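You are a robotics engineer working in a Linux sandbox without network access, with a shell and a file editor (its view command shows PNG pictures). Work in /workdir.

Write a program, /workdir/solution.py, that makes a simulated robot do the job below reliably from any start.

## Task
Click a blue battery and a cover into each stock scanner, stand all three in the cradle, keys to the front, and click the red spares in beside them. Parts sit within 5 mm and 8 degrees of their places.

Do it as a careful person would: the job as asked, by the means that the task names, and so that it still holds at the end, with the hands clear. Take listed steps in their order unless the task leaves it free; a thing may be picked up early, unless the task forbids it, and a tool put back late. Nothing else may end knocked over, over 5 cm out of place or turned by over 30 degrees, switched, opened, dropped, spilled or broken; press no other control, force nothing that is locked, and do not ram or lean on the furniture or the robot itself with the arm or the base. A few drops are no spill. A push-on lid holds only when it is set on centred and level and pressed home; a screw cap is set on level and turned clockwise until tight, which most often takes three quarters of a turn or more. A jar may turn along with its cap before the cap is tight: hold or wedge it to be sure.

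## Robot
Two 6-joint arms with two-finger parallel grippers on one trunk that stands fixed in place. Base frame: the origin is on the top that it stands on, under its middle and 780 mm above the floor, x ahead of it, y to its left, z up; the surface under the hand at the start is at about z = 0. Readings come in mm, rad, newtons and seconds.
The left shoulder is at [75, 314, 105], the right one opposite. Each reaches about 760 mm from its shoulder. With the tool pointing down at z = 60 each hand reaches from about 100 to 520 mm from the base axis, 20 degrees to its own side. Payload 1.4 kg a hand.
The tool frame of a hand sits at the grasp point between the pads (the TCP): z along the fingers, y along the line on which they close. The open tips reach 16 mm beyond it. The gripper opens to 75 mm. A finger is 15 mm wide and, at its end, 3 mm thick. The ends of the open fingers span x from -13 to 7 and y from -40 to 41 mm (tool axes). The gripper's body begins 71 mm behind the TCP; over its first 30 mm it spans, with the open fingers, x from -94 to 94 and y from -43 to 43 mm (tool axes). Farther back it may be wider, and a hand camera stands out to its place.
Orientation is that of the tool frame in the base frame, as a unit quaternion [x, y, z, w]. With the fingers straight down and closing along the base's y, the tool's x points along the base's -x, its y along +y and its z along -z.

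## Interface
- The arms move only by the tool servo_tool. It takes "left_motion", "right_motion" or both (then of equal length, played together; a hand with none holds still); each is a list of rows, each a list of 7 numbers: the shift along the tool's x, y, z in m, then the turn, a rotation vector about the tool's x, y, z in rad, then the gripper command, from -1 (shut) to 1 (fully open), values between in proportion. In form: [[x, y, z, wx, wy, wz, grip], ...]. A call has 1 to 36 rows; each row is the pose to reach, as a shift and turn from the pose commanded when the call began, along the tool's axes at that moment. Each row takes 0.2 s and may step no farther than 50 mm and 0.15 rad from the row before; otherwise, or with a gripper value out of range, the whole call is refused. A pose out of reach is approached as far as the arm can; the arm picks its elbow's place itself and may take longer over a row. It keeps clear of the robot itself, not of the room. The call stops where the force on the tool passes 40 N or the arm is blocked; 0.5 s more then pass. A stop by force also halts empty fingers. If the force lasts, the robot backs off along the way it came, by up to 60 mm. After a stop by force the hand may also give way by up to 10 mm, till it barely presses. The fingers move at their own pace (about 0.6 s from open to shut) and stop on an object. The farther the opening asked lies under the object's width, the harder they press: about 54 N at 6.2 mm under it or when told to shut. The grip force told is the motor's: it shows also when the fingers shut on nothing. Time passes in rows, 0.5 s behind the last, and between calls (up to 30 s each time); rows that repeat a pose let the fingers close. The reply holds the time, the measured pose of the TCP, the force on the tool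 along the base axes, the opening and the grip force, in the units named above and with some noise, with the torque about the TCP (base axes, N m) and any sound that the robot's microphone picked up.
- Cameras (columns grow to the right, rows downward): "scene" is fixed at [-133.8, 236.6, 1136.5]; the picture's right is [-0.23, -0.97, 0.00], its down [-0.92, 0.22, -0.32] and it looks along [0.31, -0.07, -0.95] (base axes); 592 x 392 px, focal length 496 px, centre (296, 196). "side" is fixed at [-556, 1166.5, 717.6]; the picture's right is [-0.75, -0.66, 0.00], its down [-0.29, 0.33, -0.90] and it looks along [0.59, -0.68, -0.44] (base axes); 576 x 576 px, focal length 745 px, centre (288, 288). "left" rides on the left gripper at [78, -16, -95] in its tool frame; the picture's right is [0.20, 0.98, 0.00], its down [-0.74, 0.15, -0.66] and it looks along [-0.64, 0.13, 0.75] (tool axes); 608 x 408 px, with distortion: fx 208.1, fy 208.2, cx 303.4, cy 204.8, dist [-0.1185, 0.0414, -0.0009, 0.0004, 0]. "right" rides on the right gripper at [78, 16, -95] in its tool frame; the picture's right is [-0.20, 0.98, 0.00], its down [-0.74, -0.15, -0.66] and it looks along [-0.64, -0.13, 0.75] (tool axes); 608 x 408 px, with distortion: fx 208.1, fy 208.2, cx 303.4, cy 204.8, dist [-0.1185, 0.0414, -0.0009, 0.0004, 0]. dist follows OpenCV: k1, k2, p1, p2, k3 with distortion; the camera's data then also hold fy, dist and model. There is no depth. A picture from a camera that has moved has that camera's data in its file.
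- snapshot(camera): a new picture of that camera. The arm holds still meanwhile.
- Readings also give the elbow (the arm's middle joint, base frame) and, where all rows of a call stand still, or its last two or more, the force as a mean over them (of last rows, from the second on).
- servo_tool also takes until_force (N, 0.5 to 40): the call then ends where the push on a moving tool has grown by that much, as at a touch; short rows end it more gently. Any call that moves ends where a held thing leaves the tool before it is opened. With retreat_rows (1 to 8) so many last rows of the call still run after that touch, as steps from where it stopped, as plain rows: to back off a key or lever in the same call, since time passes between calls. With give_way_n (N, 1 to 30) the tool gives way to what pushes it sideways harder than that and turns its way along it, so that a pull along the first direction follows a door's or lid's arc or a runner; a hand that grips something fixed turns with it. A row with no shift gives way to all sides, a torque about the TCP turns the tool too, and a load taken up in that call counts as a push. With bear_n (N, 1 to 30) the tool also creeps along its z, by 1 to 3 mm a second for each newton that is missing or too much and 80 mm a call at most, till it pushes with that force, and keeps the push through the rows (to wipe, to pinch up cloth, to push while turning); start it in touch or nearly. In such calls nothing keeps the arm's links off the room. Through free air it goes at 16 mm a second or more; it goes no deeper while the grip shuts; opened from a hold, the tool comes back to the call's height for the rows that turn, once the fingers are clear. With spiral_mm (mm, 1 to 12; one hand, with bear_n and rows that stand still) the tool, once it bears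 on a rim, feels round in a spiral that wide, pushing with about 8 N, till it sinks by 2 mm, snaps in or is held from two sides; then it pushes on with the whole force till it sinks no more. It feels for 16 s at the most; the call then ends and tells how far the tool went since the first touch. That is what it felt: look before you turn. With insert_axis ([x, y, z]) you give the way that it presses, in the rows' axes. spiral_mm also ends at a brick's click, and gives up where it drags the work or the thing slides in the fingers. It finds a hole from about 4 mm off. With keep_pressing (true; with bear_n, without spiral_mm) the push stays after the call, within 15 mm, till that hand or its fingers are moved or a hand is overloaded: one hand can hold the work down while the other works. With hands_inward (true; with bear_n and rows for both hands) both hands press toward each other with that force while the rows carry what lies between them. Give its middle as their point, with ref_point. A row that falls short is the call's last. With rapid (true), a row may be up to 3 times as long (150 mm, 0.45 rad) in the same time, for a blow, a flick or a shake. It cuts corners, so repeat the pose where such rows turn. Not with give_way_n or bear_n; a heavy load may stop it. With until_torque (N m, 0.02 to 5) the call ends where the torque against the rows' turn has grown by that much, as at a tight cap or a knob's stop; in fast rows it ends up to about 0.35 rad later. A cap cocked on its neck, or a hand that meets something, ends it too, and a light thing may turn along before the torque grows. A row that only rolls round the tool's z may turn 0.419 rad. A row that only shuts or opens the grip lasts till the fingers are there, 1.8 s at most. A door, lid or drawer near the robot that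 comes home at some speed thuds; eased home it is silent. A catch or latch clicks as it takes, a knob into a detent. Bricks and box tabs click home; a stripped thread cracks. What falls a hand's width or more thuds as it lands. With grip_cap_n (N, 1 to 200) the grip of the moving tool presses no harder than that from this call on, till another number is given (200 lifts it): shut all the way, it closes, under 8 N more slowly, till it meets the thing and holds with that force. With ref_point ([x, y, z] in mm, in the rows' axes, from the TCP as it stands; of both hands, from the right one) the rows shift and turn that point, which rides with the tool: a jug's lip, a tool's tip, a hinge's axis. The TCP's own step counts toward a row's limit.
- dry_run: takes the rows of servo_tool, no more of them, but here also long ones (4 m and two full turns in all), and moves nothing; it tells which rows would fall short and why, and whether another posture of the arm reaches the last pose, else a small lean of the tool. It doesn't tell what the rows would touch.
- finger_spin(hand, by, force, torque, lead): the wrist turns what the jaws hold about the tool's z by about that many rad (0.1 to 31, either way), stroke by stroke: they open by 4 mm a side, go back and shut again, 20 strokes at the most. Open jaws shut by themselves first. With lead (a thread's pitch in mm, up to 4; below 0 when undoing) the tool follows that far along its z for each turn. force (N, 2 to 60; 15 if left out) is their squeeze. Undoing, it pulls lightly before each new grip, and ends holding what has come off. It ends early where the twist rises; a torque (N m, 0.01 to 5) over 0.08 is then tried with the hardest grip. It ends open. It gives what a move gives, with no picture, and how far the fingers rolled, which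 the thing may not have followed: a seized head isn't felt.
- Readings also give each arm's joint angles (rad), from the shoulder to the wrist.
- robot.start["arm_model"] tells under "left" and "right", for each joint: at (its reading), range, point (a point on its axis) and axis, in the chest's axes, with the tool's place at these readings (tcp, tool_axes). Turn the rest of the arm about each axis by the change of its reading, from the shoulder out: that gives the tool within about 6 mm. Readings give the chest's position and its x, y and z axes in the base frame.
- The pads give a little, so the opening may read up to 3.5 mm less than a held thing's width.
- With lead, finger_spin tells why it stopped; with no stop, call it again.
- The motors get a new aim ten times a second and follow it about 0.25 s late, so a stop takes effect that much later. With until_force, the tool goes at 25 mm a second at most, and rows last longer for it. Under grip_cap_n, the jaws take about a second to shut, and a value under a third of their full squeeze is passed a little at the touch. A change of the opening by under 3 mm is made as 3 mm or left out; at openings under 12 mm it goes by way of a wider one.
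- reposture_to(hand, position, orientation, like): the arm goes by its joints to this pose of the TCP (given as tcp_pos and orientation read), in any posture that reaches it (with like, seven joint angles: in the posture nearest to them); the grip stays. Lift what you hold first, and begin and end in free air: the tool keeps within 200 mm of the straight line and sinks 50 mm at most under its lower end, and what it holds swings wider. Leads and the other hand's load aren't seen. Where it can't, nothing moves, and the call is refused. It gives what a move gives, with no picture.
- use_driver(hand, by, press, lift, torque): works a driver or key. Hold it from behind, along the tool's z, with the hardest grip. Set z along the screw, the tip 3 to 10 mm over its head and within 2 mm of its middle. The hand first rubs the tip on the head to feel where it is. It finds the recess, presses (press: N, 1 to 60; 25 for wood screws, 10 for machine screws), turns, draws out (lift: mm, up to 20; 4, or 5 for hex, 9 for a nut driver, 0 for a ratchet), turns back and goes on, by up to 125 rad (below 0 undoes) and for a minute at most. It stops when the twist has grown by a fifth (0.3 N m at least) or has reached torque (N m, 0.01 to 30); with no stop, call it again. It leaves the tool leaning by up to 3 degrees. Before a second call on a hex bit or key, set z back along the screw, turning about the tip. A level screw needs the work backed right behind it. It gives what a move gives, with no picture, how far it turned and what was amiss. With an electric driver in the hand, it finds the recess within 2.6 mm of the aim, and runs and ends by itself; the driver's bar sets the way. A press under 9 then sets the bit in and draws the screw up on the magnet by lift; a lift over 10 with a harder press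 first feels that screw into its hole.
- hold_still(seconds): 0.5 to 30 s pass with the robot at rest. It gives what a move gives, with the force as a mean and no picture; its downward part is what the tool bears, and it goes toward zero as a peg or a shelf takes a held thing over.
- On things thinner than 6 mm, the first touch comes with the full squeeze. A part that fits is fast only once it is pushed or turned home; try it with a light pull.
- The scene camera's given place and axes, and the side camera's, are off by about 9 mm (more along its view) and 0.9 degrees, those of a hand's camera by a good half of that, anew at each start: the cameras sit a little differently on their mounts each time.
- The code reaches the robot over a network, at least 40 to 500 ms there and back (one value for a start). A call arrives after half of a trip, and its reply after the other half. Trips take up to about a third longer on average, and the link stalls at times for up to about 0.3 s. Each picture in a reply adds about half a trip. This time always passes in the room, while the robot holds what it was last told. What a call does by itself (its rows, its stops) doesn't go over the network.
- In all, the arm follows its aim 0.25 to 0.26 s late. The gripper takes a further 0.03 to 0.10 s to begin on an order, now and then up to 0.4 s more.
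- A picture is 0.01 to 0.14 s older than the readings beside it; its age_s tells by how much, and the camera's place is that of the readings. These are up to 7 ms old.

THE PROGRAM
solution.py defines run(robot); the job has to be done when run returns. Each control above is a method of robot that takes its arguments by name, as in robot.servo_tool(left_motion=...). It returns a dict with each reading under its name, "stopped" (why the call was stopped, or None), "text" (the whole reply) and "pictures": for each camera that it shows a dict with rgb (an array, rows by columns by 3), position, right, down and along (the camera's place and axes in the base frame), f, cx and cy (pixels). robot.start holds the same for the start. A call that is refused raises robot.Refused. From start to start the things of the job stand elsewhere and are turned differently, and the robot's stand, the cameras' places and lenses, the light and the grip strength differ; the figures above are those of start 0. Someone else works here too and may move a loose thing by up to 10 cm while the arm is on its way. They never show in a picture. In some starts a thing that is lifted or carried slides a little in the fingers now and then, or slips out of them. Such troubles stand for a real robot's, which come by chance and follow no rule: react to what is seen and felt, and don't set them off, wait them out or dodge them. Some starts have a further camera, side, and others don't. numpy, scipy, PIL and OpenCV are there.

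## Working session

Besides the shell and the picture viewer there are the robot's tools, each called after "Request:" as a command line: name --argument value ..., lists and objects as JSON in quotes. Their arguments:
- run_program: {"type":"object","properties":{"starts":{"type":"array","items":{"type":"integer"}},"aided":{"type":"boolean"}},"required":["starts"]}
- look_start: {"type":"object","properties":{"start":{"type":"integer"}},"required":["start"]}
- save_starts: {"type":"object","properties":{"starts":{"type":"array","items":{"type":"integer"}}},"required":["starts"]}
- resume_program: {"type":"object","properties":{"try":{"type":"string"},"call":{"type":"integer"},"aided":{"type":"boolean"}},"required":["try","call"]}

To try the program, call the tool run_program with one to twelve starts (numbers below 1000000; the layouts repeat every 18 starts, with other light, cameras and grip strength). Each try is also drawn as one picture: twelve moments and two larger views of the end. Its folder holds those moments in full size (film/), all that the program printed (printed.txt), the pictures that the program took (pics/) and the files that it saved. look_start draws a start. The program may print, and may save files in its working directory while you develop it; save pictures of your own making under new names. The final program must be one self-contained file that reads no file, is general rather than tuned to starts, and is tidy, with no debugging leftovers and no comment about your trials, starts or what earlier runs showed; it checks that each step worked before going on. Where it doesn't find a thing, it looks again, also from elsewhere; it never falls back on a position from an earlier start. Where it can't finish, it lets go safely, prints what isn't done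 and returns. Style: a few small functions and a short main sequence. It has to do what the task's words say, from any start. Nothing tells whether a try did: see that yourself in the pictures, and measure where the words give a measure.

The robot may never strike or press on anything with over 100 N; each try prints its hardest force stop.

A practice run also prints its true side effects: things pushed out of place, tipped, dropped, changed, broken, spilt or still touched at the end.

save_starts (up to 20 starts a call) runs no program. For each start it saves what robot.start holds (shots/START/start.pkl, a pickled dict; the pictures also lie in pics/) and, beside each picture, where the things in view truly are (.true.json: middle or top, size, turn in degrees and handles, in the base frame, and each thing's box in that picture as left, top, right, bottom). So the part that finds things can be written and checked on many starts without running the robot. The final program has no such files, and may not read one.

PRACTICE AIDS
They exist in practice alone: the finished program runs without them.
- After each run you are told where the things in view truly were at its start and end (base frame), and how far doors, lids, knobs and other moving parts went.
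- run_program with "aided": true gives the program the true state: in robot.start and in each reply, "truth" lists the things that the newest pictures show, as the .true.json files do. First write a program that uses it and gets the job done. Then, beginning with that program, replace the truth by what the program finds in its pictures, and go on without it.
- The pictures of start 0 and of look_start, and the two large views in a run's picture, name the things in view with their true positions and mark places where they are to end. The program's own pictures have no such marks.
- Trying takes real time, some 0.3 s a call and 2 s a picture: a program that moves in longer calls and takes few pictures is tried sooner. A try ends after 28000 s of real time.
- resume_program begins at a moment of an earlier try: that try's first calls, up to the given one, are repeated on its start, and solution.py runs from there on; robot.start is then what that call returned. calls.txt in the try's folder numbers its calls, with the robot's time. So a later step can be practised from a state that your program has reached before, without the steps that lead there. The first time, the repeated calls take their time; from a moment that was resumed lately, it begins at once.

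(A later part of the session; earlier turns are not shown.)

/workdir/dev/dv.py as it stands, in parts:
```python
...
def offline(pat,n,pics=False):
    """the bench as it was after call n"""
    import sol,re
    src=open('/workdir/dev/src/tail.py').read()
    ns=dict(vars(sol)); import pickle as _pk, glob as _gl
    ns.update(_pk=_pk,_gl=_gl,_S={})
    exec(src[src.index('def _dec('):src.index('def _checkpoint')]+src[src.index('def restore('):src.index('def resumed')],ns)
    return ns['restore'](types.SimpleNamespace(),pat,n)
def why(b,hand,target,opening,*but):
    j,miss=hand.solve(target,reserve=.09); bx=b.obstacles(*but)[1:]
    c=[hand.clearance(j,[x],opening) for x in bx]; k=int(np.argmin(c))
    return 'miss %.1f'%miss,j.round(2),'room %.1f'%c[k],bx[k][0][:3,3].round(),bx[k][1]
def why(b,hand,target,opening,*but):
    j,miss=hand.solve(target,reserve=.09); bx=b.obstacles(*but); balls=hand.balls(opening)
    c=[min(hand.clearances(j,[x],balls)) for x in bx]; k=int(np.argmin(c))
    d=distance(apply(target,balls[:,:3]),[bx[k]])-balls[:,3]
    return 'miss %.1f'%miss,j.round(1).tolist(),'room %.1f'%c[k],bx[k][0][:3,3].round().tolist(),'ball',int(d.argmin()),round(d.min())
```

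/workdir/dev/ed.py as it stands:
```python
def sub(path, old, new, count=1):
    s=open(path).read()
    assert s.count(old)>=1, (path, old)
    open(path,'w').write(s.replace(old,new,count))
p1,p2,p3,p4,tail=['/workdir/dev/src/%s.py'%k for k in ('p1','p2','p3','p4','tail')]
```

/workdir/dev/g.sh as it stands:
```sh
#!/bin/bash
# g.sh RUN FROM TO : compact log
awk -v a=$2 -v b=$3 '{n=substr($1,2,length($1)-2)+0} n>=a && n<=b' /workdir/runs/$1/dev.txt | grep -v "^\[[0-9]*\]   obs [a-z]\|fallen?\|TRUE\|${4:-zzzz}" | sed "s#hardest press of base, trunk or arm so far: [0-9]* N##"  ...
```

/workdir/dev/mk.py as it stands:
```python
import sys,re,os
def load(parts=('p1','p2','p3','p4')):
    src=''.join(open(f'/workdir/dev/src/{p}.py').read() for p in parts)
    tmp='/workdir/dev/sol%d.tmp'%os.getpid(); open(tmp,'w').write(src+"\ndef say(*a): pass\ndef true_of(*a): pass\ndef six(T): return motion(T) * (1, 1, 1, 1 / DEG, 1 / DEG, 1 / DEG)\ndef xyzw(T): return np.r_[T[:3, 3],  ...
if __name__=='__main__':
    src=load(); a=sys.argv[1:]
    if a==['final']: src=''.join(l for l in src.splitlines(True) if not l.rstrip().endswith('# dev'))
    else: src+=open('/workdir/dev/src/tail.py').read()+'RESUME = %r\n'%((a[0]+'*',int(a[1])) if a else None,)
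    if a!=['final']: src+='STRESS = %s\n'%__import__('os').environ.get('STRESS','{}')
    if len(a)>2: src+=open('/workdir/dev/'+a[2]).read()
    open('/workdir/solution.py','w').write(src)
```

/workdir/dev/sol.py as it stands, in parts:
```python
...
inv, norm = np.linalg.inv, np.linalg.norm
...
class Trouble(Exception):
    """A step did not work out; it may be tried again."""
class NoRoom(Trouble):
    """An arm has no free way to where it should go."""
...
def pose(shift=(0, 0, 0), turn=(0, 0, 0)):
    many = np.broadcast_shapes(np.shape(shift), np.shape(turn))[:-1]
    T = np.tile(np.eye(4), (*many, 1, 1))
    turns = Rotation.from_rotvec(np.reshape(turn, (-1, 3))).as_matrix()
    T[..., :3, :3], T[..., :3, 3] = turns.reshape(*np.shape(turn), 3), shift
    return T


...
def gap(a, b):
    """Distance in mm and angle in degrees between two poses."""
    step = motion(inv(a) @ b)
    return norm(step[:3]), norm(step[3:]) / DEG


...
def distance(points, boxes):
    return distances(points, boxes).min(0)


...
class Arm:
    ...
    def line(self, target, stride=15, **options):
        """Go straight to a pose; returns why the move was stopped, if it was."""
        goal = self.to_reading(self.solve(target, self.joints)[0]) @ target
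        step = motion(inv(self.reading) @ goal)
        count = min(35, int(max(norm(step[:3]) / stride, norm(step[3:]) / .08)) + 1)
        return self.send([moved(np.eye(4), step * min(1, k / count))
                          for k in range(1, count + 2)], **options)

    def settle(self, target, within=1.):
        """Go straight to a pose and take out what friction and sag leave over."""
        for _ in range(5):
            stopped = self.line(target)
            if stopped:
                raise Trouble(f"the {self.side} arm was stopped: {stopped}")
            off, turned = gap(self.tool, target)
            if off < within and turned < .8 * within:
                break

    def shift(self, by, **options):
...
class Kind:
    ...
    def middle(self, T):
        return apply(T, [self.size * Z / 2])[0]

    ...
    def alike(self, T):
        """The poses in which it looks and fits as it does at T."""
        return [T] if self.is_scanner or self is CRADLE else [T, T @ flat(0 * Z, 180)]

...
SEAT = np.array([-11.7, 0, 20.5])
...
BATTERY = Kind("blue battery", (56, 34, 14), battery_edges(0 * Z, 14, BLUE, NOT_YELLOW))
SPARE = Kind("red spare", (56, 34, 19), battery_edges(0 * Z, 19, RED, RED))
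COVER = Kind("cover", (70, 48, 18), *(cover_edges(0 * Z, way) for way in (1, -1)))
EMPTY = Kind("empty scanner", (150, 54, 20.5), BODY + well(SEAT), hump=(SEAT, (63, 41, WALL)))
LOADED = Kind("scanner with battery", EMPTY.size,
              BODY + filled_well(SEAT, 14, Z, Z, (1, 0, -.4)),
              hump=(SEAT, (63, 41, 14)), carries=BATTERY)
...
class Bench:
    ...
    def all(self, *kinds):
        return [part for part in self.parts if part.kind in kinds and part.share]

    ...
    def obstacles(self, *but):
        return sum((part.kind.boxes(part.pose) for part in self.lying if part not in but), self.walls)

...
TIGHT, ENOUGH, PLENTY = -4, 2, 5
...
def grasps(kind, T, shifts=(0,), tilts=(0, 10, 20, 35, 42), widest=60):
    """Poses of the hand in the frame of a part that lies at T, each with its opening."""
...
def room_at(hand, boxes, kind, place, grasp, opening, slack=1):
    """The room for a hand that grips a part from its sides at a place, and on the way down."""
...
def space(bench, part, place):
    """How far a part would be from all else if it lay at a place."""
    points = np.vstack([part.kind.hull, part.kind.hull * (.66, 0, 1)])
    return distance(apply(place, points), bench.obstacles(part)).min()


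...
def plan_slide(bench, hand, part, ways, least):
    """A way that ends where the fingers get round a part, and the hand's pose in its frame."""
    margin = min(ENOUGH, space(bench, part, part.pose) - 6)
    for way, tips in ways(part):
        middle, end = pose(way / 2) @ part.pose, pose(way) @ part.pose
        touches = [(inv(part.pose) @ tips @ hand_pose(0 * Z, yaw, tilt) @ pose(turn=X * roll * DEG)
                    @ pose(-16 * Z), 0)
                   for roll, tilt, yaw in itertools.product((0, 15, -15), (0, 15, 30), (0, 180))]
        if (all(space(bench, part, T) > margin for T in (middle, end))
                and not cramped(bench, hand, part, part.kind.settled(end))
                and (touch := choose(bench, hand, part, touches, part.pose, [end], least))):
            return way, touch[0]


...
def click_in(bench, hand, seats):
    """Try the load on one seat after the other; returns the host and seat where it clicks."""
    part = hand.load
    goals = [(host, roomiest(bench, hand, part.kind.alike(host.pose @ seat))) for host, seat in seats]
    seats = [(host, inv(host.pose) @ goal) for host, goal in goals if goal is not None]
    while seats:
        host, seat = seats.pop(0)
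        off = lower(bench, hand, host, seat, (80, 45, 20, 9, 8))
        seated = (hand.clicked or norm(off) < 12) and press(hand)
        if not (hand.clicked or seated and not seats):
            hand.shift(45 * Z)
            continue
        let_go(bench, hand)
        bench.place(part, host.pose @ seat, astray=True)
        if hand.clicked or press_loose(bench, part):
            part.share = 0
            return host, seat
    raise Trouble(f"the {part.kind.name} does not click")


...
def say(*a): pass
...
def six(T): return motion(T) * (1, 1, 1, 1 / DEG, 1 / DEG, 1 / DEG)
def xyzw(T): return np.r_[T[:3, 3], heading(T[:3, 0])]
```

```bash
cd /workdir/runs; for d in 039_*; do echo -n "$d "; grep -ohE "hardest press of base, trunk or arm so far: [0-9]+ N" $d/dev.txt | tail -1 | tr '\n' ' '; grep -E "cpu" $d/dev.txt | tr '\n' ' '; grep -cE "SHORT" $d/dev.txt; done; tail -3 039_start80/printed.txt; cat > /tmp/f.py <<'EOF'
import pickle,glob,numpy as np
for d in sorted(glob.glob('/workdir/runs/039_*')):
    L=pickle.load(open(d+'/log.pkl','rb'))['log']
    best=[]
    for e in L:
        if e['name']=='servo_tool' and 'bear_n' not in e['kw']:
            s='left' if 'left_motion' in e['kw'] else 'right'
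            best.append((round(float(np.linalg.norm(e['r'][s+'_ft_force'])),0),e['n']))
    print(d[-7:],sorted(best)[-4:], [l for l in L[-1]['r']['text'].split('\n') if 'so far' in l])
EOF
cd ../dev; python3 /tmp/f.py
```

```text
039_start78 [642] cpu 92.41169441000001 0
039_start79 [759] cpu 106.090249716 0
039_start80 [858] cpu 136.52098805100002 0
039_start81 [805] cpu 125.41926155799999 0
039_start82 [658] cpu 100.028072576 0
039_start83 [589] cpu 77.19677922 0
039_start84 [716] cpu 135.194944981 0
039_start85 [649] cpu 97.266637156 0
039_start86 [601] cpu 87.073134357 0
039_start87 [653] cpu 79.97833335199999 0
039_start88 [672] cpu 79.366976245 0
039_start89 [792] cpu 160.200870773 0
red spare False 30
None True 22
All done.
start78 [(5.0, 229), (5.0, 510), (8.0, 269), (12.0, 636)] []
start79 [(5.0, 719), (6.0, 105), (7.0, 380), (9.0, 755)] []
start80 [(11.0, 460), (12.0, 854), (19.0, 836), (22.0, 835)] []
start81 [(21.0, 663), (21.0, 781), (22.0, 664), (22.0, 665)] []
start82 [(7.0, 299), (7.0, 319), (8.0, 611), (9.0, 273)] []
start83 [(14.0, 257), (14.0, 464), (15.0, 465), (18.0, 466)] []
start84 [(8.0, 277), (8.0, 577), (15.0, 693), (22.0, 692)] []
start85 [(4.0, 422), (8.0, 303), (8.0, 602), (8.0, 645)] []
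start86 [(9.0, 478), (9.0, 557), (11.0, 479), (13.0, 595)] []
start87 [(16.0, 462), (17.0, 463), (17.0, 550), (22.0, 566)] []
start88 [(9.0, 164), (12.0, 668), (13.0, 652), (24.0, 651)] []
start89 [(7.0, 313), (7.0, 362), (8.0, 788), (9.0, 407)] []
```

```bash
cd /workdir/dev; cat > /tmp/f.py <<'EOF'
import pickle,sys,numpy as np
def show(d,a,b):
    L=pickle.load(open('/workdir/runs/'+d+'/log.pkl','rb'))['log']
    for e in L:
        if e['name']=='servo_tool' and a<=e['n']<=b:
            s='left' if 'left_motion' in e['kw'] else 'right'; r=e['r']
            print(d[-2:],e['n'],s,len(e['kw'][s+'_motion']),{k:v for k,v in e['kw'].items() if 'motion' not in k and k!='insert_axis'},r[s+'_tcp_pos'],'F',r[s+'_ft_force'],'w',r[s+'_width'],r['stopped'] and r['stopped'][:30])
show('039_start81',659,668); show('039_start83',461,468); show('039_start88',649,653); show('039_start87',563,567)
EOF
python3 /tmp/f.py; W=140 bash g.sh 039_start81 655 670 | grep -v track
```

```text
81 659 right 3 {'until_force': 12} [141.4, -151.2, 20.4] F [-2.3, 2.1, 8.3] w 64.5 None
81 660 right 2 {} [141.0, -150.8, 20.2] F [-1.3, 0.7, 13.5] w 64.5 None
81 661 right 2 {} [141.0, -151.0, 20.0] F [-1.8, 1.2, 16.3] w 64.5 None
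81 662 right 2 {} [140.9, -151.4, 19.6] F [-3.7, 2.1, 19.7] w 64.5 None
81 663 right 2 {} [140.7, -151.4, 19.6] F [-3.3, 2.7, 20.2] w 64.5 None
81 664 right 2 {} [140.7, -151.3, 19.4] F [-4.3, 2.9, 21.8] w 64.5 None
81 665 right 1 {} [144.0, -151.4, 19.1] F [-0.4, 2.9, 21.5] w 53.5 None
81 667 right 4 {} [143.1, -147.1, 48.4] F [0.0, 0.0, -1.8] w 53.5 None
83 461 right 2 {} [112.3, 7.0, 42.6] F [0.2, 1.0, 0.6] w 64.6 None
83 462 right 3 {'until_force': 12} [111.7, 7.3, 24.0] F [-0.2, 2.7, 8.3] w 64.6 None
83 463 right 2 {} [112.5, 7.4, 23.4] F [-1.4, 1.3, 9.8] w 64.6 None
83 464 right 2 {} [112.4, 7.2, 23.2] F [-0.7, 3.1, 14.0] w 64.6 None
83 465 right 2 {} [112.3, 7.2, 22.4] F [-2.3, 2.0, 15.1] w 64.3 None
83 466 right 1 {} [116.2, 7.1, 22.1] F [-1.2, 4.4, 17.8] w 53.8 None
83 468 right 4 {} [113.8, 6.7, 50.8] F [0.1, 1.0, -2.5] w 53.8 None
88 649 right 12 {'bear_n': 22} [246.2, 173.4, 38.8] F [2.3, -8.1, 21.8] w 55.1 None
88 650 right 12 {'bear_n': 30} [244.5, 171.1, 29.9] F [3.0, -14.7, 31.9] w 55.1 None
88 651 right 2 {} [245.9, 173.8, 38.2] F [4.3, -9.6, 21.5] w 55.1 None
88 652 right 1 {} [242.3, 171.2, 32.5] F [0.0, -3.9, 12.4] w 68.1 None
88 653 right 5 {} [236.3, 161.8, 65.5] F [1.1, -1.2, -0.7] w 68.1 None
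87 563 right 12 {'bear_n': 14} [243.5, 126.7, 62.0] F [-1.8, 0.9, 14.2] w 0.0 None
87 564 right 12 {'bear_n': 22} [243.3, 126.5, 60.5] F [-4.7, 0.5, 21.1] w 0.0 None
87 565 right 12 {'bear_n': 30} [242.8, 124.2, 53.4] F [-6.3, -0.4, 30.2] w 0.0 None
87 566 right 2 {} [243.7, 126.4, 60.9] F [-5.7, -0.1, 21.0] w 0.0 None
87 567 right 5 {} [245.4, 124.7, 90.4] F [0.5, 1.4, -0.1] w 0.0 None
[655] locate scanner with cover 0.75 124
[664] grasp scanner with cover 0 [ 0.9  0.2 -0.4 -0.3  0.5  0.2]
[666] inhand scanner with cover 0.63 77 [-0.6 -0.1 -0.  -0.7 -0.2 -1.2] 0.63 75 [-0.7  0.2 -0.  -0.2 -0.1 -1.4]
[668] inhand scanner with cover 0.58 80 [-0.6  0.3  0.8 -0.4  0.2 -1.4] 0.58 83 [-0.7  0.3  0.8 -0.4  0.4 -1.4]
[670] inhand scanner with cover 0.46 62 [-0.7  0.2  0.1 -0.8 -0.1 -1.6] 0.43 57 [-0.6  0.1  0.  -1.  -0.3 -1.5]
```

```bash
cd /workdir/runs; for f in 02[5-9]_*/dev.txt 03*/dev.txt; do awk -v f=${f%/dev.txt} '/FOUND|TROUBLE .*click/{last=$0} /slide .* pushes/{print f, substr($0,1,50), "|", substr(last,1,75)}' $f; done | head -30
```

```text
026_start18 [641] slide left pushes [ 134.2 -234.3    0. ] [   | [641] FOUND cover [371.  171.1  67.8] [ 82.9 -21.4  51.6] {'name': 'battery
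026_start25 [692] slide left pushes [-85.8 256.    0. ] [ -1.5 | [692] FOUND scanner with cover [319.2 268.7  75.8] [-11.9 -35.7 -92.6] {'na
027_start31 [422] slide left pushes [  71.2 -186.9    0. ] [-5 | [422] FOUND cover [289.6 115.   26.3] [-38.6 -68.6  61.7] {'name': 'battery
027_start36 [75] slide left pushes [   3.6 -129.9    0. ] [-87 | [75] FOUND empty scanner [311.8 162.2  18.7] [ -1.1 -51.6  85.7] {'name': '
027_start36 [90] slide left pushes [   2.5 -130.     0. ] [-87 | [90] FOUND empty scanner [311.4 158.2  18.7] [  0.5 -51.3  85.8] {'name': '
027_start36 [100] slide left pushes [   3.2 -130.     0. ] [ - | [100] FOUND empty scanner [310.5 158.6  18.2] [  0.5 -51.5  85.7] {'name': 
027_start38 [593] slide left pushes [   5.1 -129.9    0. ] [ - | [593] FOUND cover [134.8  41.1  29.4] [  0.6  -0.4 100. ] {'name': 'battery
027_start38 [764] slide left pushes [ -0.3 -60.    0. ] [-43.3 | [764] FOUND cover [122.7 -10.2  21.3] [31.  20.7 92.8] {'name': 'battery co
027_start38 [787] slide left pushes [-2.6 59.9  0. ] [ 51.1    | [787] FOUND cover [118.4 -52.9  23.1] [30.5 21.4 92.8] {'name': 'battery co
027_start38 [811] slide left pushes [  1.2 -60.    0. ] [-43.4 | [811] FOUND cover [117.4  -0.4  24.9] [30.4 20.  93.2] {'name': 'battery co
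027_start38 [834] slide left pushes [-1.2 60.   0. ] [ 47.     | [834] FOUND cover [116.7 -47.3  23. ] [28.2 21.7 93.4] {'name': 'battery co
027_start38 [854] slide left pushes [-3.2 59.9  0. ] [ 50.6    | [854] FOUND cover [113.5 -50.7  22.4] [28.7 21.6 93.3] {'name': 'battery co
039_start79 [381] slide left pushes [   8.3 -129.7    0. ] [ - | [381] TROUBLE the cover does not click
039_start81 [457] slide left pushes [  -4.6 -129.9    0. ] [ - | [457] TROUBLE the cover does not click
```

```bash
cd /workdir/dev; export PYTHONPATH=.:$PYTHONPATH OMP_NUM_THREADS=1; grep -n "def offline" -A22 dv.py; grep -n "def why" -A16 dv.py; W=150 bash g.sh 039_start81 430 500 "out of reach" | grep -vE "track |calibrate|inhand" | head -40
```

```text
29:def offline(pat,n,pics=False):
30-    """the bench as it was after call n"""
31-    import sol,re
32-    src=open('/workdir/dev/src/tail.py').read()
33-    ns=dict(vars(sol)); import pickle as _pk, glob as _gl
34-    ns.update(_pk=_pk,_gl=_gl,_S={})
35-    exec(src[src.index('def _dec('):src.index('def _checkpoint')]+src[src.index('def restore('):src.index('def resumed')],ns)
36-    return ns['restore'](types.SimpleNamespace(),pat,n)
37-def why(b,hand,target,opening,*but):
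38-    j,miss=hand.solve(target,reserve=.09); bx=b.obstacles(*but)[1:]
39-    c=[hand.clearance(j,[x],opening) for x in bx]; k=int(np.argmin(c))
40-    return 'miss %.1f'%miss,j.round(2),'room %.1f'%c[k],bx[k][0][:3,3].round(),bx[k][1]
41-def why(b,hand,target,opening,*but):
42-    j,miss=hand.solve(target,reserve=.09); bx=b.obstacles(*but); balls=hand.balls(opening)
43-    c=[min(hand.clearances(j,[x],balls)) for x in bx]; k=int(np.argmin(c))
44-    d=distance(apply(target,balls[:,:3]),[bx[k]])-balls[:,3]
45-    return 'miss %.1f'%miss,j.round(1).tolist(),'room %.1f'%c[k],bx[k][0][:3,3].round().tolist(),'ball',int(d.argmin()),round(d.min())
37:def why(b,hand,target,opening,*but):
38-    j,miss=hand.solve(target,reserve=.09); bx=b.obstacles(*but)[1:]
39-    c=[hand.clearance(j,[x],opening) for x in bx]; k=int(np.argmin(c))
40-    return 'miss %.1f'%miss,j.round(2),'room %.1f'%c[k],bx[k][0][:3,3].round(),bx[k][1]
41:def why(b,hand,target,opening,*but):
42-    j,miss=hand.solve(target,reserve=.09); bx=b.obstacles(*but); balls=hand.balls(opening)
43-    c=[min(hand.clearances(j,[x],balls)) for x in bx]; k=int(np.argmin(c))
44-    d=distance(apply(target,balls[:,:3]),[bx[k]])-balls[:,3]
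45-    return 'miss %.1f'%miss,j.round(1).tolist(),'room %.1f'%c[k],bx[k][0][:3,3].round().tolist(),'ball',int(d.argmin()),round(d.min())
[432] over [ 0.3  0.3  7.9 -0.1 -0.2 -0.1]
[433]     right t=861 {'until_force': 6} p [141.5, -10.8, 49.9] F [-0.2, -0.5, -1.0] w 46.7 | stopped in row 1 (right hand): TOUCH
[433] touch [ 1.  -0.   5.1 -0.1 -0.2 -0.3]
[434]     right t=878 {'bear_n': 8, 'spiral_mm': 4} p [143.4, -13.8, 45.9] F [2.5, 1.1, 10.1] w 46.7 | the right tool went since the first touch: [3.6
[434] spiral [ 3.   2.6  1.8  1.4  2.7 -0. ]
[435] pressed 14 [-0.2 -0.1 -0.3] [ 0.2 -0.2 -0. ]
[436]     right t=899 {'bear_n': 10, 'spiral_mm': 3} p [145.9, -15.8, 46.4] F [3.2, -3.7, 10.4] w 46.7 | the right tool went since the first touch: [2
[436] pressed 10 [ 2.4 -2.   0.8] [ 2.8 -0.5  0.5]
[437] pressed 22 [ 2.2 -0.6 -1.3] [ 2.9 -1.2  0.6]
[438] pressed 30 [ 1.  -2.8 -5.5] [ 2.7 -0.8  0.8]
[441] press loose right [  -0.    -0.    34.  -127.3  127.3    0. ]
[445] locate cover 0.74 77
[452]     right t=930 {'until_force': 6} p [147.0, -20.0, 59.1] F [-0.4, -1.9, 0.0] w 0.0 | stopped in row 1 (right hand): TOUCH
[453] pressed 14 [-0.2 -0.4 -1.3] [-0.2  0.4  0.1]
[454] pressed 22 [-0.5 -0.5 -1.8] [-0.4  0.6  0.1]
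[455] pressed 30 [-1.9 -2.6 -6.9] [-0.1  0.8  0.1]
[457] TROUBLE the cover does not click
[457] STEP fit
[457] slide left pushes [  -4.6 -129.9    0. ] [ -52.6    0.1   17.1 -116.9  116.7  -21.1]
[462] locate cover 0.77 97
[469] slide end [128.8  -2.8  13.2  -0.5  -0.1  -0.3]
[476] search cover 0 right [ 143.  -135.4   15. ]
[476]   best 0.78 46 [ 147.2 -123.5   26.2] [-3.5  0.2 99.9]
[478] search cover 1 right [ 147.2 -123.5   26.2]
[478]   best 0.85 72 [ 147.6 -122.7   27.1] [ 7.7 -0.3 99.7]
[478] FOUND cover [ 147.4 -122.1   26.9] [-5.9  0.3 99.8] None
[478] take right cover [   0.    0.   24. -180.    0.    0.] 59.00000000000001
[482] locate cover 0.96 118
[488] grasp cover 0 [-0.5  0.2  0.2 -0.   0.3  0.3]
[494] locate scanner with battery 0.23 -40
[494]   obs REJECTED scanner with battery [143.4  -9.8   1.6 -90.4] miss [120.    3.1   1.2   0.6  -1.2  -1.6] chi 358
[496] locate scanner with battery 0.78 69
```

```bash
cd /workdir/runs; for f in 039_*/dev.txt; do awk -v f=${f%/dev.txt} '/\] take /{t=$0} /\] touch /{a=$0;b=""} /\] spiral /{b=$0} /pressed 30/{c=$0} /press loose/{print substr(f,10), substr(t,index(t,"take")+11,58); print "    ", a, b; print "    ", c; w=1} w&&/heard: snap|TROUBLE/{print "     ->", (/snap/ ? "snap" : "no"); w=0}' $f; done
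```

```text
79 cover [   0.     0.    25.  -177.3    0.    31.3] 58.99999
     [358] touch [-0.   0.2  4.6 -0.  -0.1 -0.1] [359] spiral [-0.6  7.7  1.9  0.2  2.4  0.3]
     [363] pressed 30 [-5.1 -3.  -7.2] [ 0.7 -0.7 -2.3]
     -> no
80 red spare [   0.     0.    26.8 -107.3  107.3   33.8] 67.0
     [829] touch [ 0.2  1.1  3.4  0.3 -0.2 -0.1] [830] spiral [-0.5 -0.2  2.7  4.9 -2.3  1.4]
     [834] pressed 30 [ -2.3  -1.9 -13.9] [ 0.6 -2.2  0.6]
     -> snap
81 cover [   0.     0.    25.  -177.3    0.    31.3] 58.99999
     [433] touch [ 1.  -0.   5.1 -0.1 -0.2 -0.3] [434] spiral [ 3.   2.6  1.8  1.4  2.7 -0. ]
     [438] pressed 30 [ 1.  -2.8 -5.5] [ 2.7 -0.8  0.8]
     -> no
81 red spare [  0.    0.   26.8 107.3 107.3 -33.8] 67.0
     [775] touch [ 1.   0.2  5.3  0.2 -0.4  0.4] [776] spiral [ 0.7 -0.3  2.4 -6.4  2.1  1.4]
     [780] pressed 30 [ -2.7  -0.8 -13.9] [ 1.  -2.   0.1]
     -> snap
84 red spare [   0.     0.    26.8 -107.3  107.3   33.8] 67.0
     [686] touch [-1.8  0.6  2.8  0.3  0.3 -0.1] [687] spiral [-4.6  1.3  2.3  2.8 -3.9  1.3]
     [691] pressed 30 [ -1.9  -1.  -10.7] [ 1.1 -1.3  1.3]
     -> snap
87 red spare [   0.    0.   25. -180.    0.    0.] 45.0000000
     [544] touch [ 0.3 -2.   5.5 -0.2 -0.4 -0. ] [545] spiral [ 0.2 -1.9  5.  -0.1 -1.   0.3]
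     [549] pressed 30 [-1.3 -2.9 -9. ] [-0.1  2.   0.2]
     -> no
88 red spare [   0.     0.    26.8 -107.3  107.3   33.8] 67.0
     [645] touch [0.  0.3 3.1 0.2 0.2 0.1] [646] spiral [-1.4  0.3  2.5  3.4 -3.1 -0. ]
     [650] pressed 30 [ -3.1  -1.7 -12.4] [ 0.9 -1.7 -0.2]
     -> snap
```

```bash
cd /workdir/dev; export PYTHONPATH=.:$PYTHONPATH OMP_NUM_THREADS=1; cat > /tmp/g.py <<'EOF'
from dv import *
from sol import *
for run,n in (('039_start79',381),('039_start81',457)):
    b=offline(run,n); h=b.right
    part=[p for p in b.all(COVER)][0]; host=b.all(LOADED)[0]
    print(run,xyzw(part.pose).round(1),part.pose[2,:3].round(2),xyzw(host.pose).round(1), six(inv(host.pose@pose(SEAT))@part.pose).round(1))
    goals=COVER.alike(host.pose@pose(SEAT))
    for g,o in grasps(COVER,part.pose):
        r=room_at(h,b.obstacles(part),COVER,part.pose,g,o); r2=[room_at(h,b.obstacles(part),COVER,G,g,o) for G in goals]
        if r>-50: print('  ',six(g).round(),o,round(r,1),np.round(r2,1),why(b,h,part.pose@g,o,part))
EOF
timeout 200 python3 /tmp/g.py
```

```text
039_start79 [157.8   3.7  24.  -86.3] [-0.09  0.01  1.  ] [151.9  -6.1   1.7 -89.1] [2.  6.  1.8 0.4 5.3 2.8]
   [   0.    0.   24. -180.    0.    0.] 59.00000000000001 -1.1 [  5. -99.] ('miss 0.0', [1.3, 0.3, 1.8, 1.0, 1.5, -0.3], 'room -1.1', [152.0, 6.0, 29.0], 'ball', 16, -1)
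   [   0.    0.   24. -179.    0.   16.] 59.00000000000002 -1.0 [  5. -99.] ('miss 0.0', [1.3, 0.1, 2.0, 0.8, 1.5, -0.4], 'room -1.0', [152.0, 6.0, 29.0], 'ball', 16, -1)
   [   0.    0.   25. -177.    0.   31.] 58.99999999999999 -0.9 [  5. -99.] ('miss 0.0', [1.2, -0.0, 2.1, 0.6, 1.4, -0.4], 'room -0.9', [152.0, 6.0, 29.0], 'ball', 16, -1)
   [   0.    0.   26. -172.    0.   54.] 59.00000000000001 -0.2 [  5 -99] ('miss 0.0', [1.2, -0.2, 2.4, 0.3, 1.3, -0.4], 'room -0.2', [152.0, 6.0, 29.0], 'ball', 16, 0)
   [   0.    0.   26. -168.    0.   65.] 59.00000000000001 0.6 [  5 -99] ('miss 0.0', [1.1, -0.2, 2.5, 0.1, 1.2, -0.4], 'room 0.6', [152.0, 6.0, 29.0], 'ball', 16, 1)
039_start81 [151.1  -6.5  23.7 -92. ] [-0.08  0.01  1.  ] [143.4 -10.3   1.4 -90.5] [ 7.9  7.6  1.8  0.8  4.8 -1.5]
   [   0.    0.   24. -180.    0.    0.] 59.00000000000001 -2.7 [  5. -99.] ('miss 0.0', [1.3, 0.3, 1.8, 1.0, 1.6, -0.2], 'room -2.7', [144.0, 1.0, 29.0], 'ball', 17, -3)
   [   0.    0.   24. -179.    0.   16.] 59.00000000000002 -2.4 [  5. -99.] ('miss 0.0', [1.3, 0.1, 2.0, 0.8, 1.5, -0.3], 'room -2.4', [144.0, 1.0, 29.0], 'ball', 16, -2)
   [   0.    0.   25. -177.    0.   31.] 58.99999999999999 -2.4 [  5. -99.] ('miss 0.0', [1.2, -0.0, 2.2, 0.6, 1.5, -0.3], 'room -2.4', [144.0, 1.0, 29.0], 'ball', 16, -2)
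   [   0.    0.   26. -172.    0.   54.] 59.00000000000001 -1.5 [  5 -99] ('miss 0.0', [1.2, -0.2, 2.5, 0.3, 1.4, -0.3], 'room -1.5', [144.0, 1.0, 29.0], 'ball', 16, -2)
   [   0.    0.   26. -168.    0.   65.] 59.00000000000001 -0.6 [  5 -99] ('miss 0.0', [1.2, -0.3, 2.6, 0.1, 1.3, -0.3], 'room -0.6', [144.0, 1.0, 29.0], 'ball', 16, -1)
```

```bash
cd /workdir/dev; export PYTHONPATH=.:$PYTHONPATH OMP_NUM_THREADS=1; mkdir -p src_c13; cat > /tmp/e.py <<'EOF'
from ed import *
sub(p1,'''            stopped = self.line(target)
            if stopped:
                raise Trouble(f"the {self.side} arm was stopped: {stopped}")
            off, turned = gap(self.tool, target)
            if off < within and turned < .8 * within:
                break
''','''            if stopped := self.line(target):
                raise Trouble(f"the {self.side} arm was stopped: {stopped}")
            off, turned = gap(self.tool, target)
            if off < within and turned < .8 * within:
                break
        if off > 4 or turned > 2: say('UNSETTLED', self.side, '%.1f %.1f' % (off, turned))  # dev
        if off > 25 or turned > 12:
            raise NoRoom(f"the {self.side} arm does not get where it should go")
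''')
sub(p4,'''    margin = min(ENOUGH, space(bench, part, part.pose) - 6)
''','''    below = part.kind.middle(part.pose) * (1, 1, 0) + 12 * Z
    if least > TIGHT and distance(below, bench.obstacles(part)) < 0:
        return None  # it might take along what it lies on
    margin = min(ENOUGH, space(bench, part, part.pose) - 6)
''')
sub(p4,'''        if not (hand.clicked or seated and not seats):
''','''        if not (hand.clicked or seated and not seats and part.kind is not COVER):
''')
EOF
python3 /tmp/e.py; python3 mk.py; cat > /tmp/g.py <<'EOF'
from dv import *
from sol import *
for run,n in (('039_start79',381),('039_start81',457),('039_start87',567),('039_start84',44)):
    b=offline(run,n)
    for part in b.all(COVER,SPARE,BATTERY,EMPTY):
        below = part.kind.middle(part.pose) * (1, 1, 0) + 12 * Z
        print(run[-2:],part.kind.name,xyzw(part.pose).round(),distance(below,b.obstacles(part)).round(1))
EOF
timeout 200 python3 /tmp/g.py; grep -n "def click_in" -A22 src/p4.py
```

```text
79 red spare [ 406. -160.    7.    6.] 82.2
79 red spare [ 327. -241.    5.   -2.] 63.4
79 cover [158.   4.  24. -86.] -10.2
81 red spare [ 395. -159.    7. -174.] 81.4
81 red spare [ 317. -240.    6.  178.] 65.9
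81 cover [151.  -7.  24. -92.] -9.9
87 red spare [ 383. -162.    8.    4.] 163.7
87 red spare [248. 119.  24.  -0.] -4.2
84 empty scanner [211. -10.   7. -89.] 99.5
84 empty scanner [420. 645.   3.  -3.] 51.9
84 empty scanner [424. 533.   1.   2.] 37.5
84 blue battery [ 304. -162.    7.    3.] 53.3
84 blue battery [ 208. -176.    8.  -14.] 48.0
84 blue battery [ 225. -242.    7.   -4.] 43.6
84 red spare [ 385. -162.    8.    5.] 53.6
84 red spare [ 306. -242.    9.  178.] 45.6
84 cover [ 386. -247.    6.    1.] 52.7
84 cover [ 476. -247.    4. -180.] 47.9
84 cover [ 486. -174.    8.  161.] 48.4
354:def click_in(bench, hand, seats):
355-    """Try the load on one seat after the other; returns the host and seat where it clicks."""
356-    part = hand.load
357-    goals = [(host, roomiest(bench, hand, part.kind.alike(host.pose @ seat))) for host, seat in seats]
358-    seats = [(host, inv(host.pose) @ goal) for host, goal in goals if goal is not None]
359-    while seats:
360-        host, seat = seats.pop(0)
361-        off = lower(bench, hand, host, seat, (80, 45, 20, 9, 8))
362-        seated = (hand.clicked or norm(off) < 12) and press(hand)
363-        if not (hand.clicked or seated and not seats and part.kind is not COVER):
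364-            hand.shift(45 * Z)
365-            continue
366-        let_go(bench, hand)
367-        bench.place(part, host.pose @ seat, astray=True)
368-        if hand.clicked or press_loose(bench, part):
369-            part.share = 0
370-            return host, seat
371-    raise Trouble(f"the {part.kind.name} does not click")
372-
373-
374-def recover(bench, afresh):
375-    """After a trouble: note what was dropped, lift the hands; afresh, set their loads down too."""
376-    for hand in bench.hands:
```

```bash
cd /workdir/dev; export PYTHONPATH=.:$PYTHONPATH OMP_NUM_THREADS=1; cat > /tmp/e.py <<'EOF'
from ed import *
sub(p4,"* (1, 1, 0) + 12 * Z\n","* (1, 1, 0) + 14 * Z\n")
sub(p4,'''        if not (hand.clicked or seated and not seats and part.kind is not COVER):
''','''        may_lie_loose = seated and not seats and part.kind is not COVER
        if not (hand.clicked or may_lie_loose):
''')
EOF
python3 /tmp/e.py; python3 mk.py final; cd ..; wc -l solution.py; awk 'length>100{print FILENAME":"NR": "length": "$0}' solution.py; grep -nE "# dev|say\(|true_of|six\(|xyzw" solution.py; python3 -m pyflakes solution.py 2>&1 | head; grep -nE "#" solution.py | cut -c1-140
```

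```text
1613 solution.py
solution.py:154: 101:         return pose(self.value("tcp_pos"), Rotation.from_quat(self.value("orientation")).as_rotvec())
solution.py:245: 103:                               - apply(links[5] @ self.home, [self.mount[:3, 3] + (7, 0, -5)]), axis=-1)
solution.py:246: 106:         return np.stack([room.min(-1) for room in (*from_boxes, from_base - 70, from_upper_arm - 70)], -1)
solution.py:252: 103:             hand = np.r_[hand, np.pad(apply(self.load.in_hand, self.load.kind.hull), ((0, 0), (0, 1)))]
solution.py:442: 105:         found += patch(rim, (33.9, 68), (7, 12), LIGHT, 3) + patch(rim, (27.2, 61.3), (7, 12), -LIGHT, 3)
solution.py:671: 104:         match, crosswise = sharp & (np.abs(miss - change @ step) < .8), np.abs(seen["along"][:, 1]) > .9
solution.py:716: 103:         u, v = np.clip(np.rint(self.project(points)), 0, np.array(maps.shape[:0:-1]) - 1).astype(int).T
solution.py:724: 101:         sharp, blind = self.edge_maps(colours), np.pad(self.hidden[1:-1, 1:-1], 1, constant_values=1)
solution.py:838: 103:         sunk = max((view.find(part.kind, T, play) for T in (expected, inv(self.mount) @ part.in_hand)),
solution.py:842: 101:         slid = max((view.find(part.kind, T, np.r_[7 - 5 * across, 2 + 8 * across]) for T in lowered),
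solution.py:855: 101:         self.hands = self.left, self.right = [Hand(robot, side, reply) for side in ("left", "right")]
solution.py:942: 102:         guesses = list(view.candidates(kind, guesses, (6, 6, 0, 0, 0, 6), 2 if kind is CRADLE else 6))
solution.py:947: 103:             if (sight.share > .68 and -8 < place[2] < 100 and norm((place - middle)[:2]) < 1.5 * radius
solution.py:979: 105:                 like = hump if other.kind.carries is kind else [body] * (other.kind is kind and not hump)
solution.py:1025: 102:         return sum((part.kind.boxes(part.pose) for part in self.lying if part not in but), self.walls)
solution.py:1085: 104:             aim = kind.middle(part.pose) + RANDOM.normal(0, 0 if sight else variety * .6, 3) * (1, 1, 0)
solution.py:1089: 110:             before, sight = sight, next((one for one in sights if self.credible(hand, part, one, last)), None)
solution.py:1123: 101:     height = ground + GRASP_HEIGHTS.get(kind, 18) if rest is RESTS[0] else max(ground + 19, top - 15)
solution.py:1425: 109:         touches = [(hand_pose(part.kind.size * Z, yaw, tilt) @ pose(turn=X * roll * DEG) @ pose(-16 * Z), 20)
solution.py:1443: 102:     goals = [(host, roomiest(bench, hand, part.kind.alike(host.pose @ seat))) for host, seat in seats]
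solution.py:1574: 102:     pick(bench, bench.right, spare, [T for bay in bays for T in SPARE.alike(bench.cradle.pose @ bay)])
python3.13: No module named pyflakes
32:# ---------------------------------------------------------------- geometry
119:# ---------------------------------------------------------------- arms
232:        if miss > slack or np.sin(joints[4]) < .3:  # a wrist bent square swings about freely
369:# ---------------------------------------------------------------- what the parts look like
371:# Weights of red, green and blue. Those of a hue add up to zero.
558:# ---------------------------------------------------------------- pictures
605:        if inv(T)[2, 3] < SEAT[2] / 2:  # from its key side, a scanner hides what is on its back
748:# ---------------------------------------------------------------- the map
750:# The mast and the plates that the arms stand on, in the base frame.
753:# The instruction card, which leans back behind the cradle, in the cradle's frame.
755:# Room left for other things round the work, in the cradle's frame: behind, left and right.
955:        def ranked(sights):  # a marked face has more edges that can fail to show
960:        if kind is COVER:  # by their edges alone, gaps and shadows pass for covers
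1102:# ---------------------------------------------------------------- handling
1107:# Places to lay things down and to hand a scanner over, in the cradle's frame.
1111:# Bearing, radius and tilt of the places from which each hand looks for its parts.
1150:        if RANDOM.random() < min(.5, (bench.failures - 2) / 6):  # so as not to repeat what fails
1211:    for depth in (0, 7, 14):  # it may lie lower than it looks
1306:        return None  # it might take along what it lies on
1473:# ---------------------------------------------------------------- the job
```

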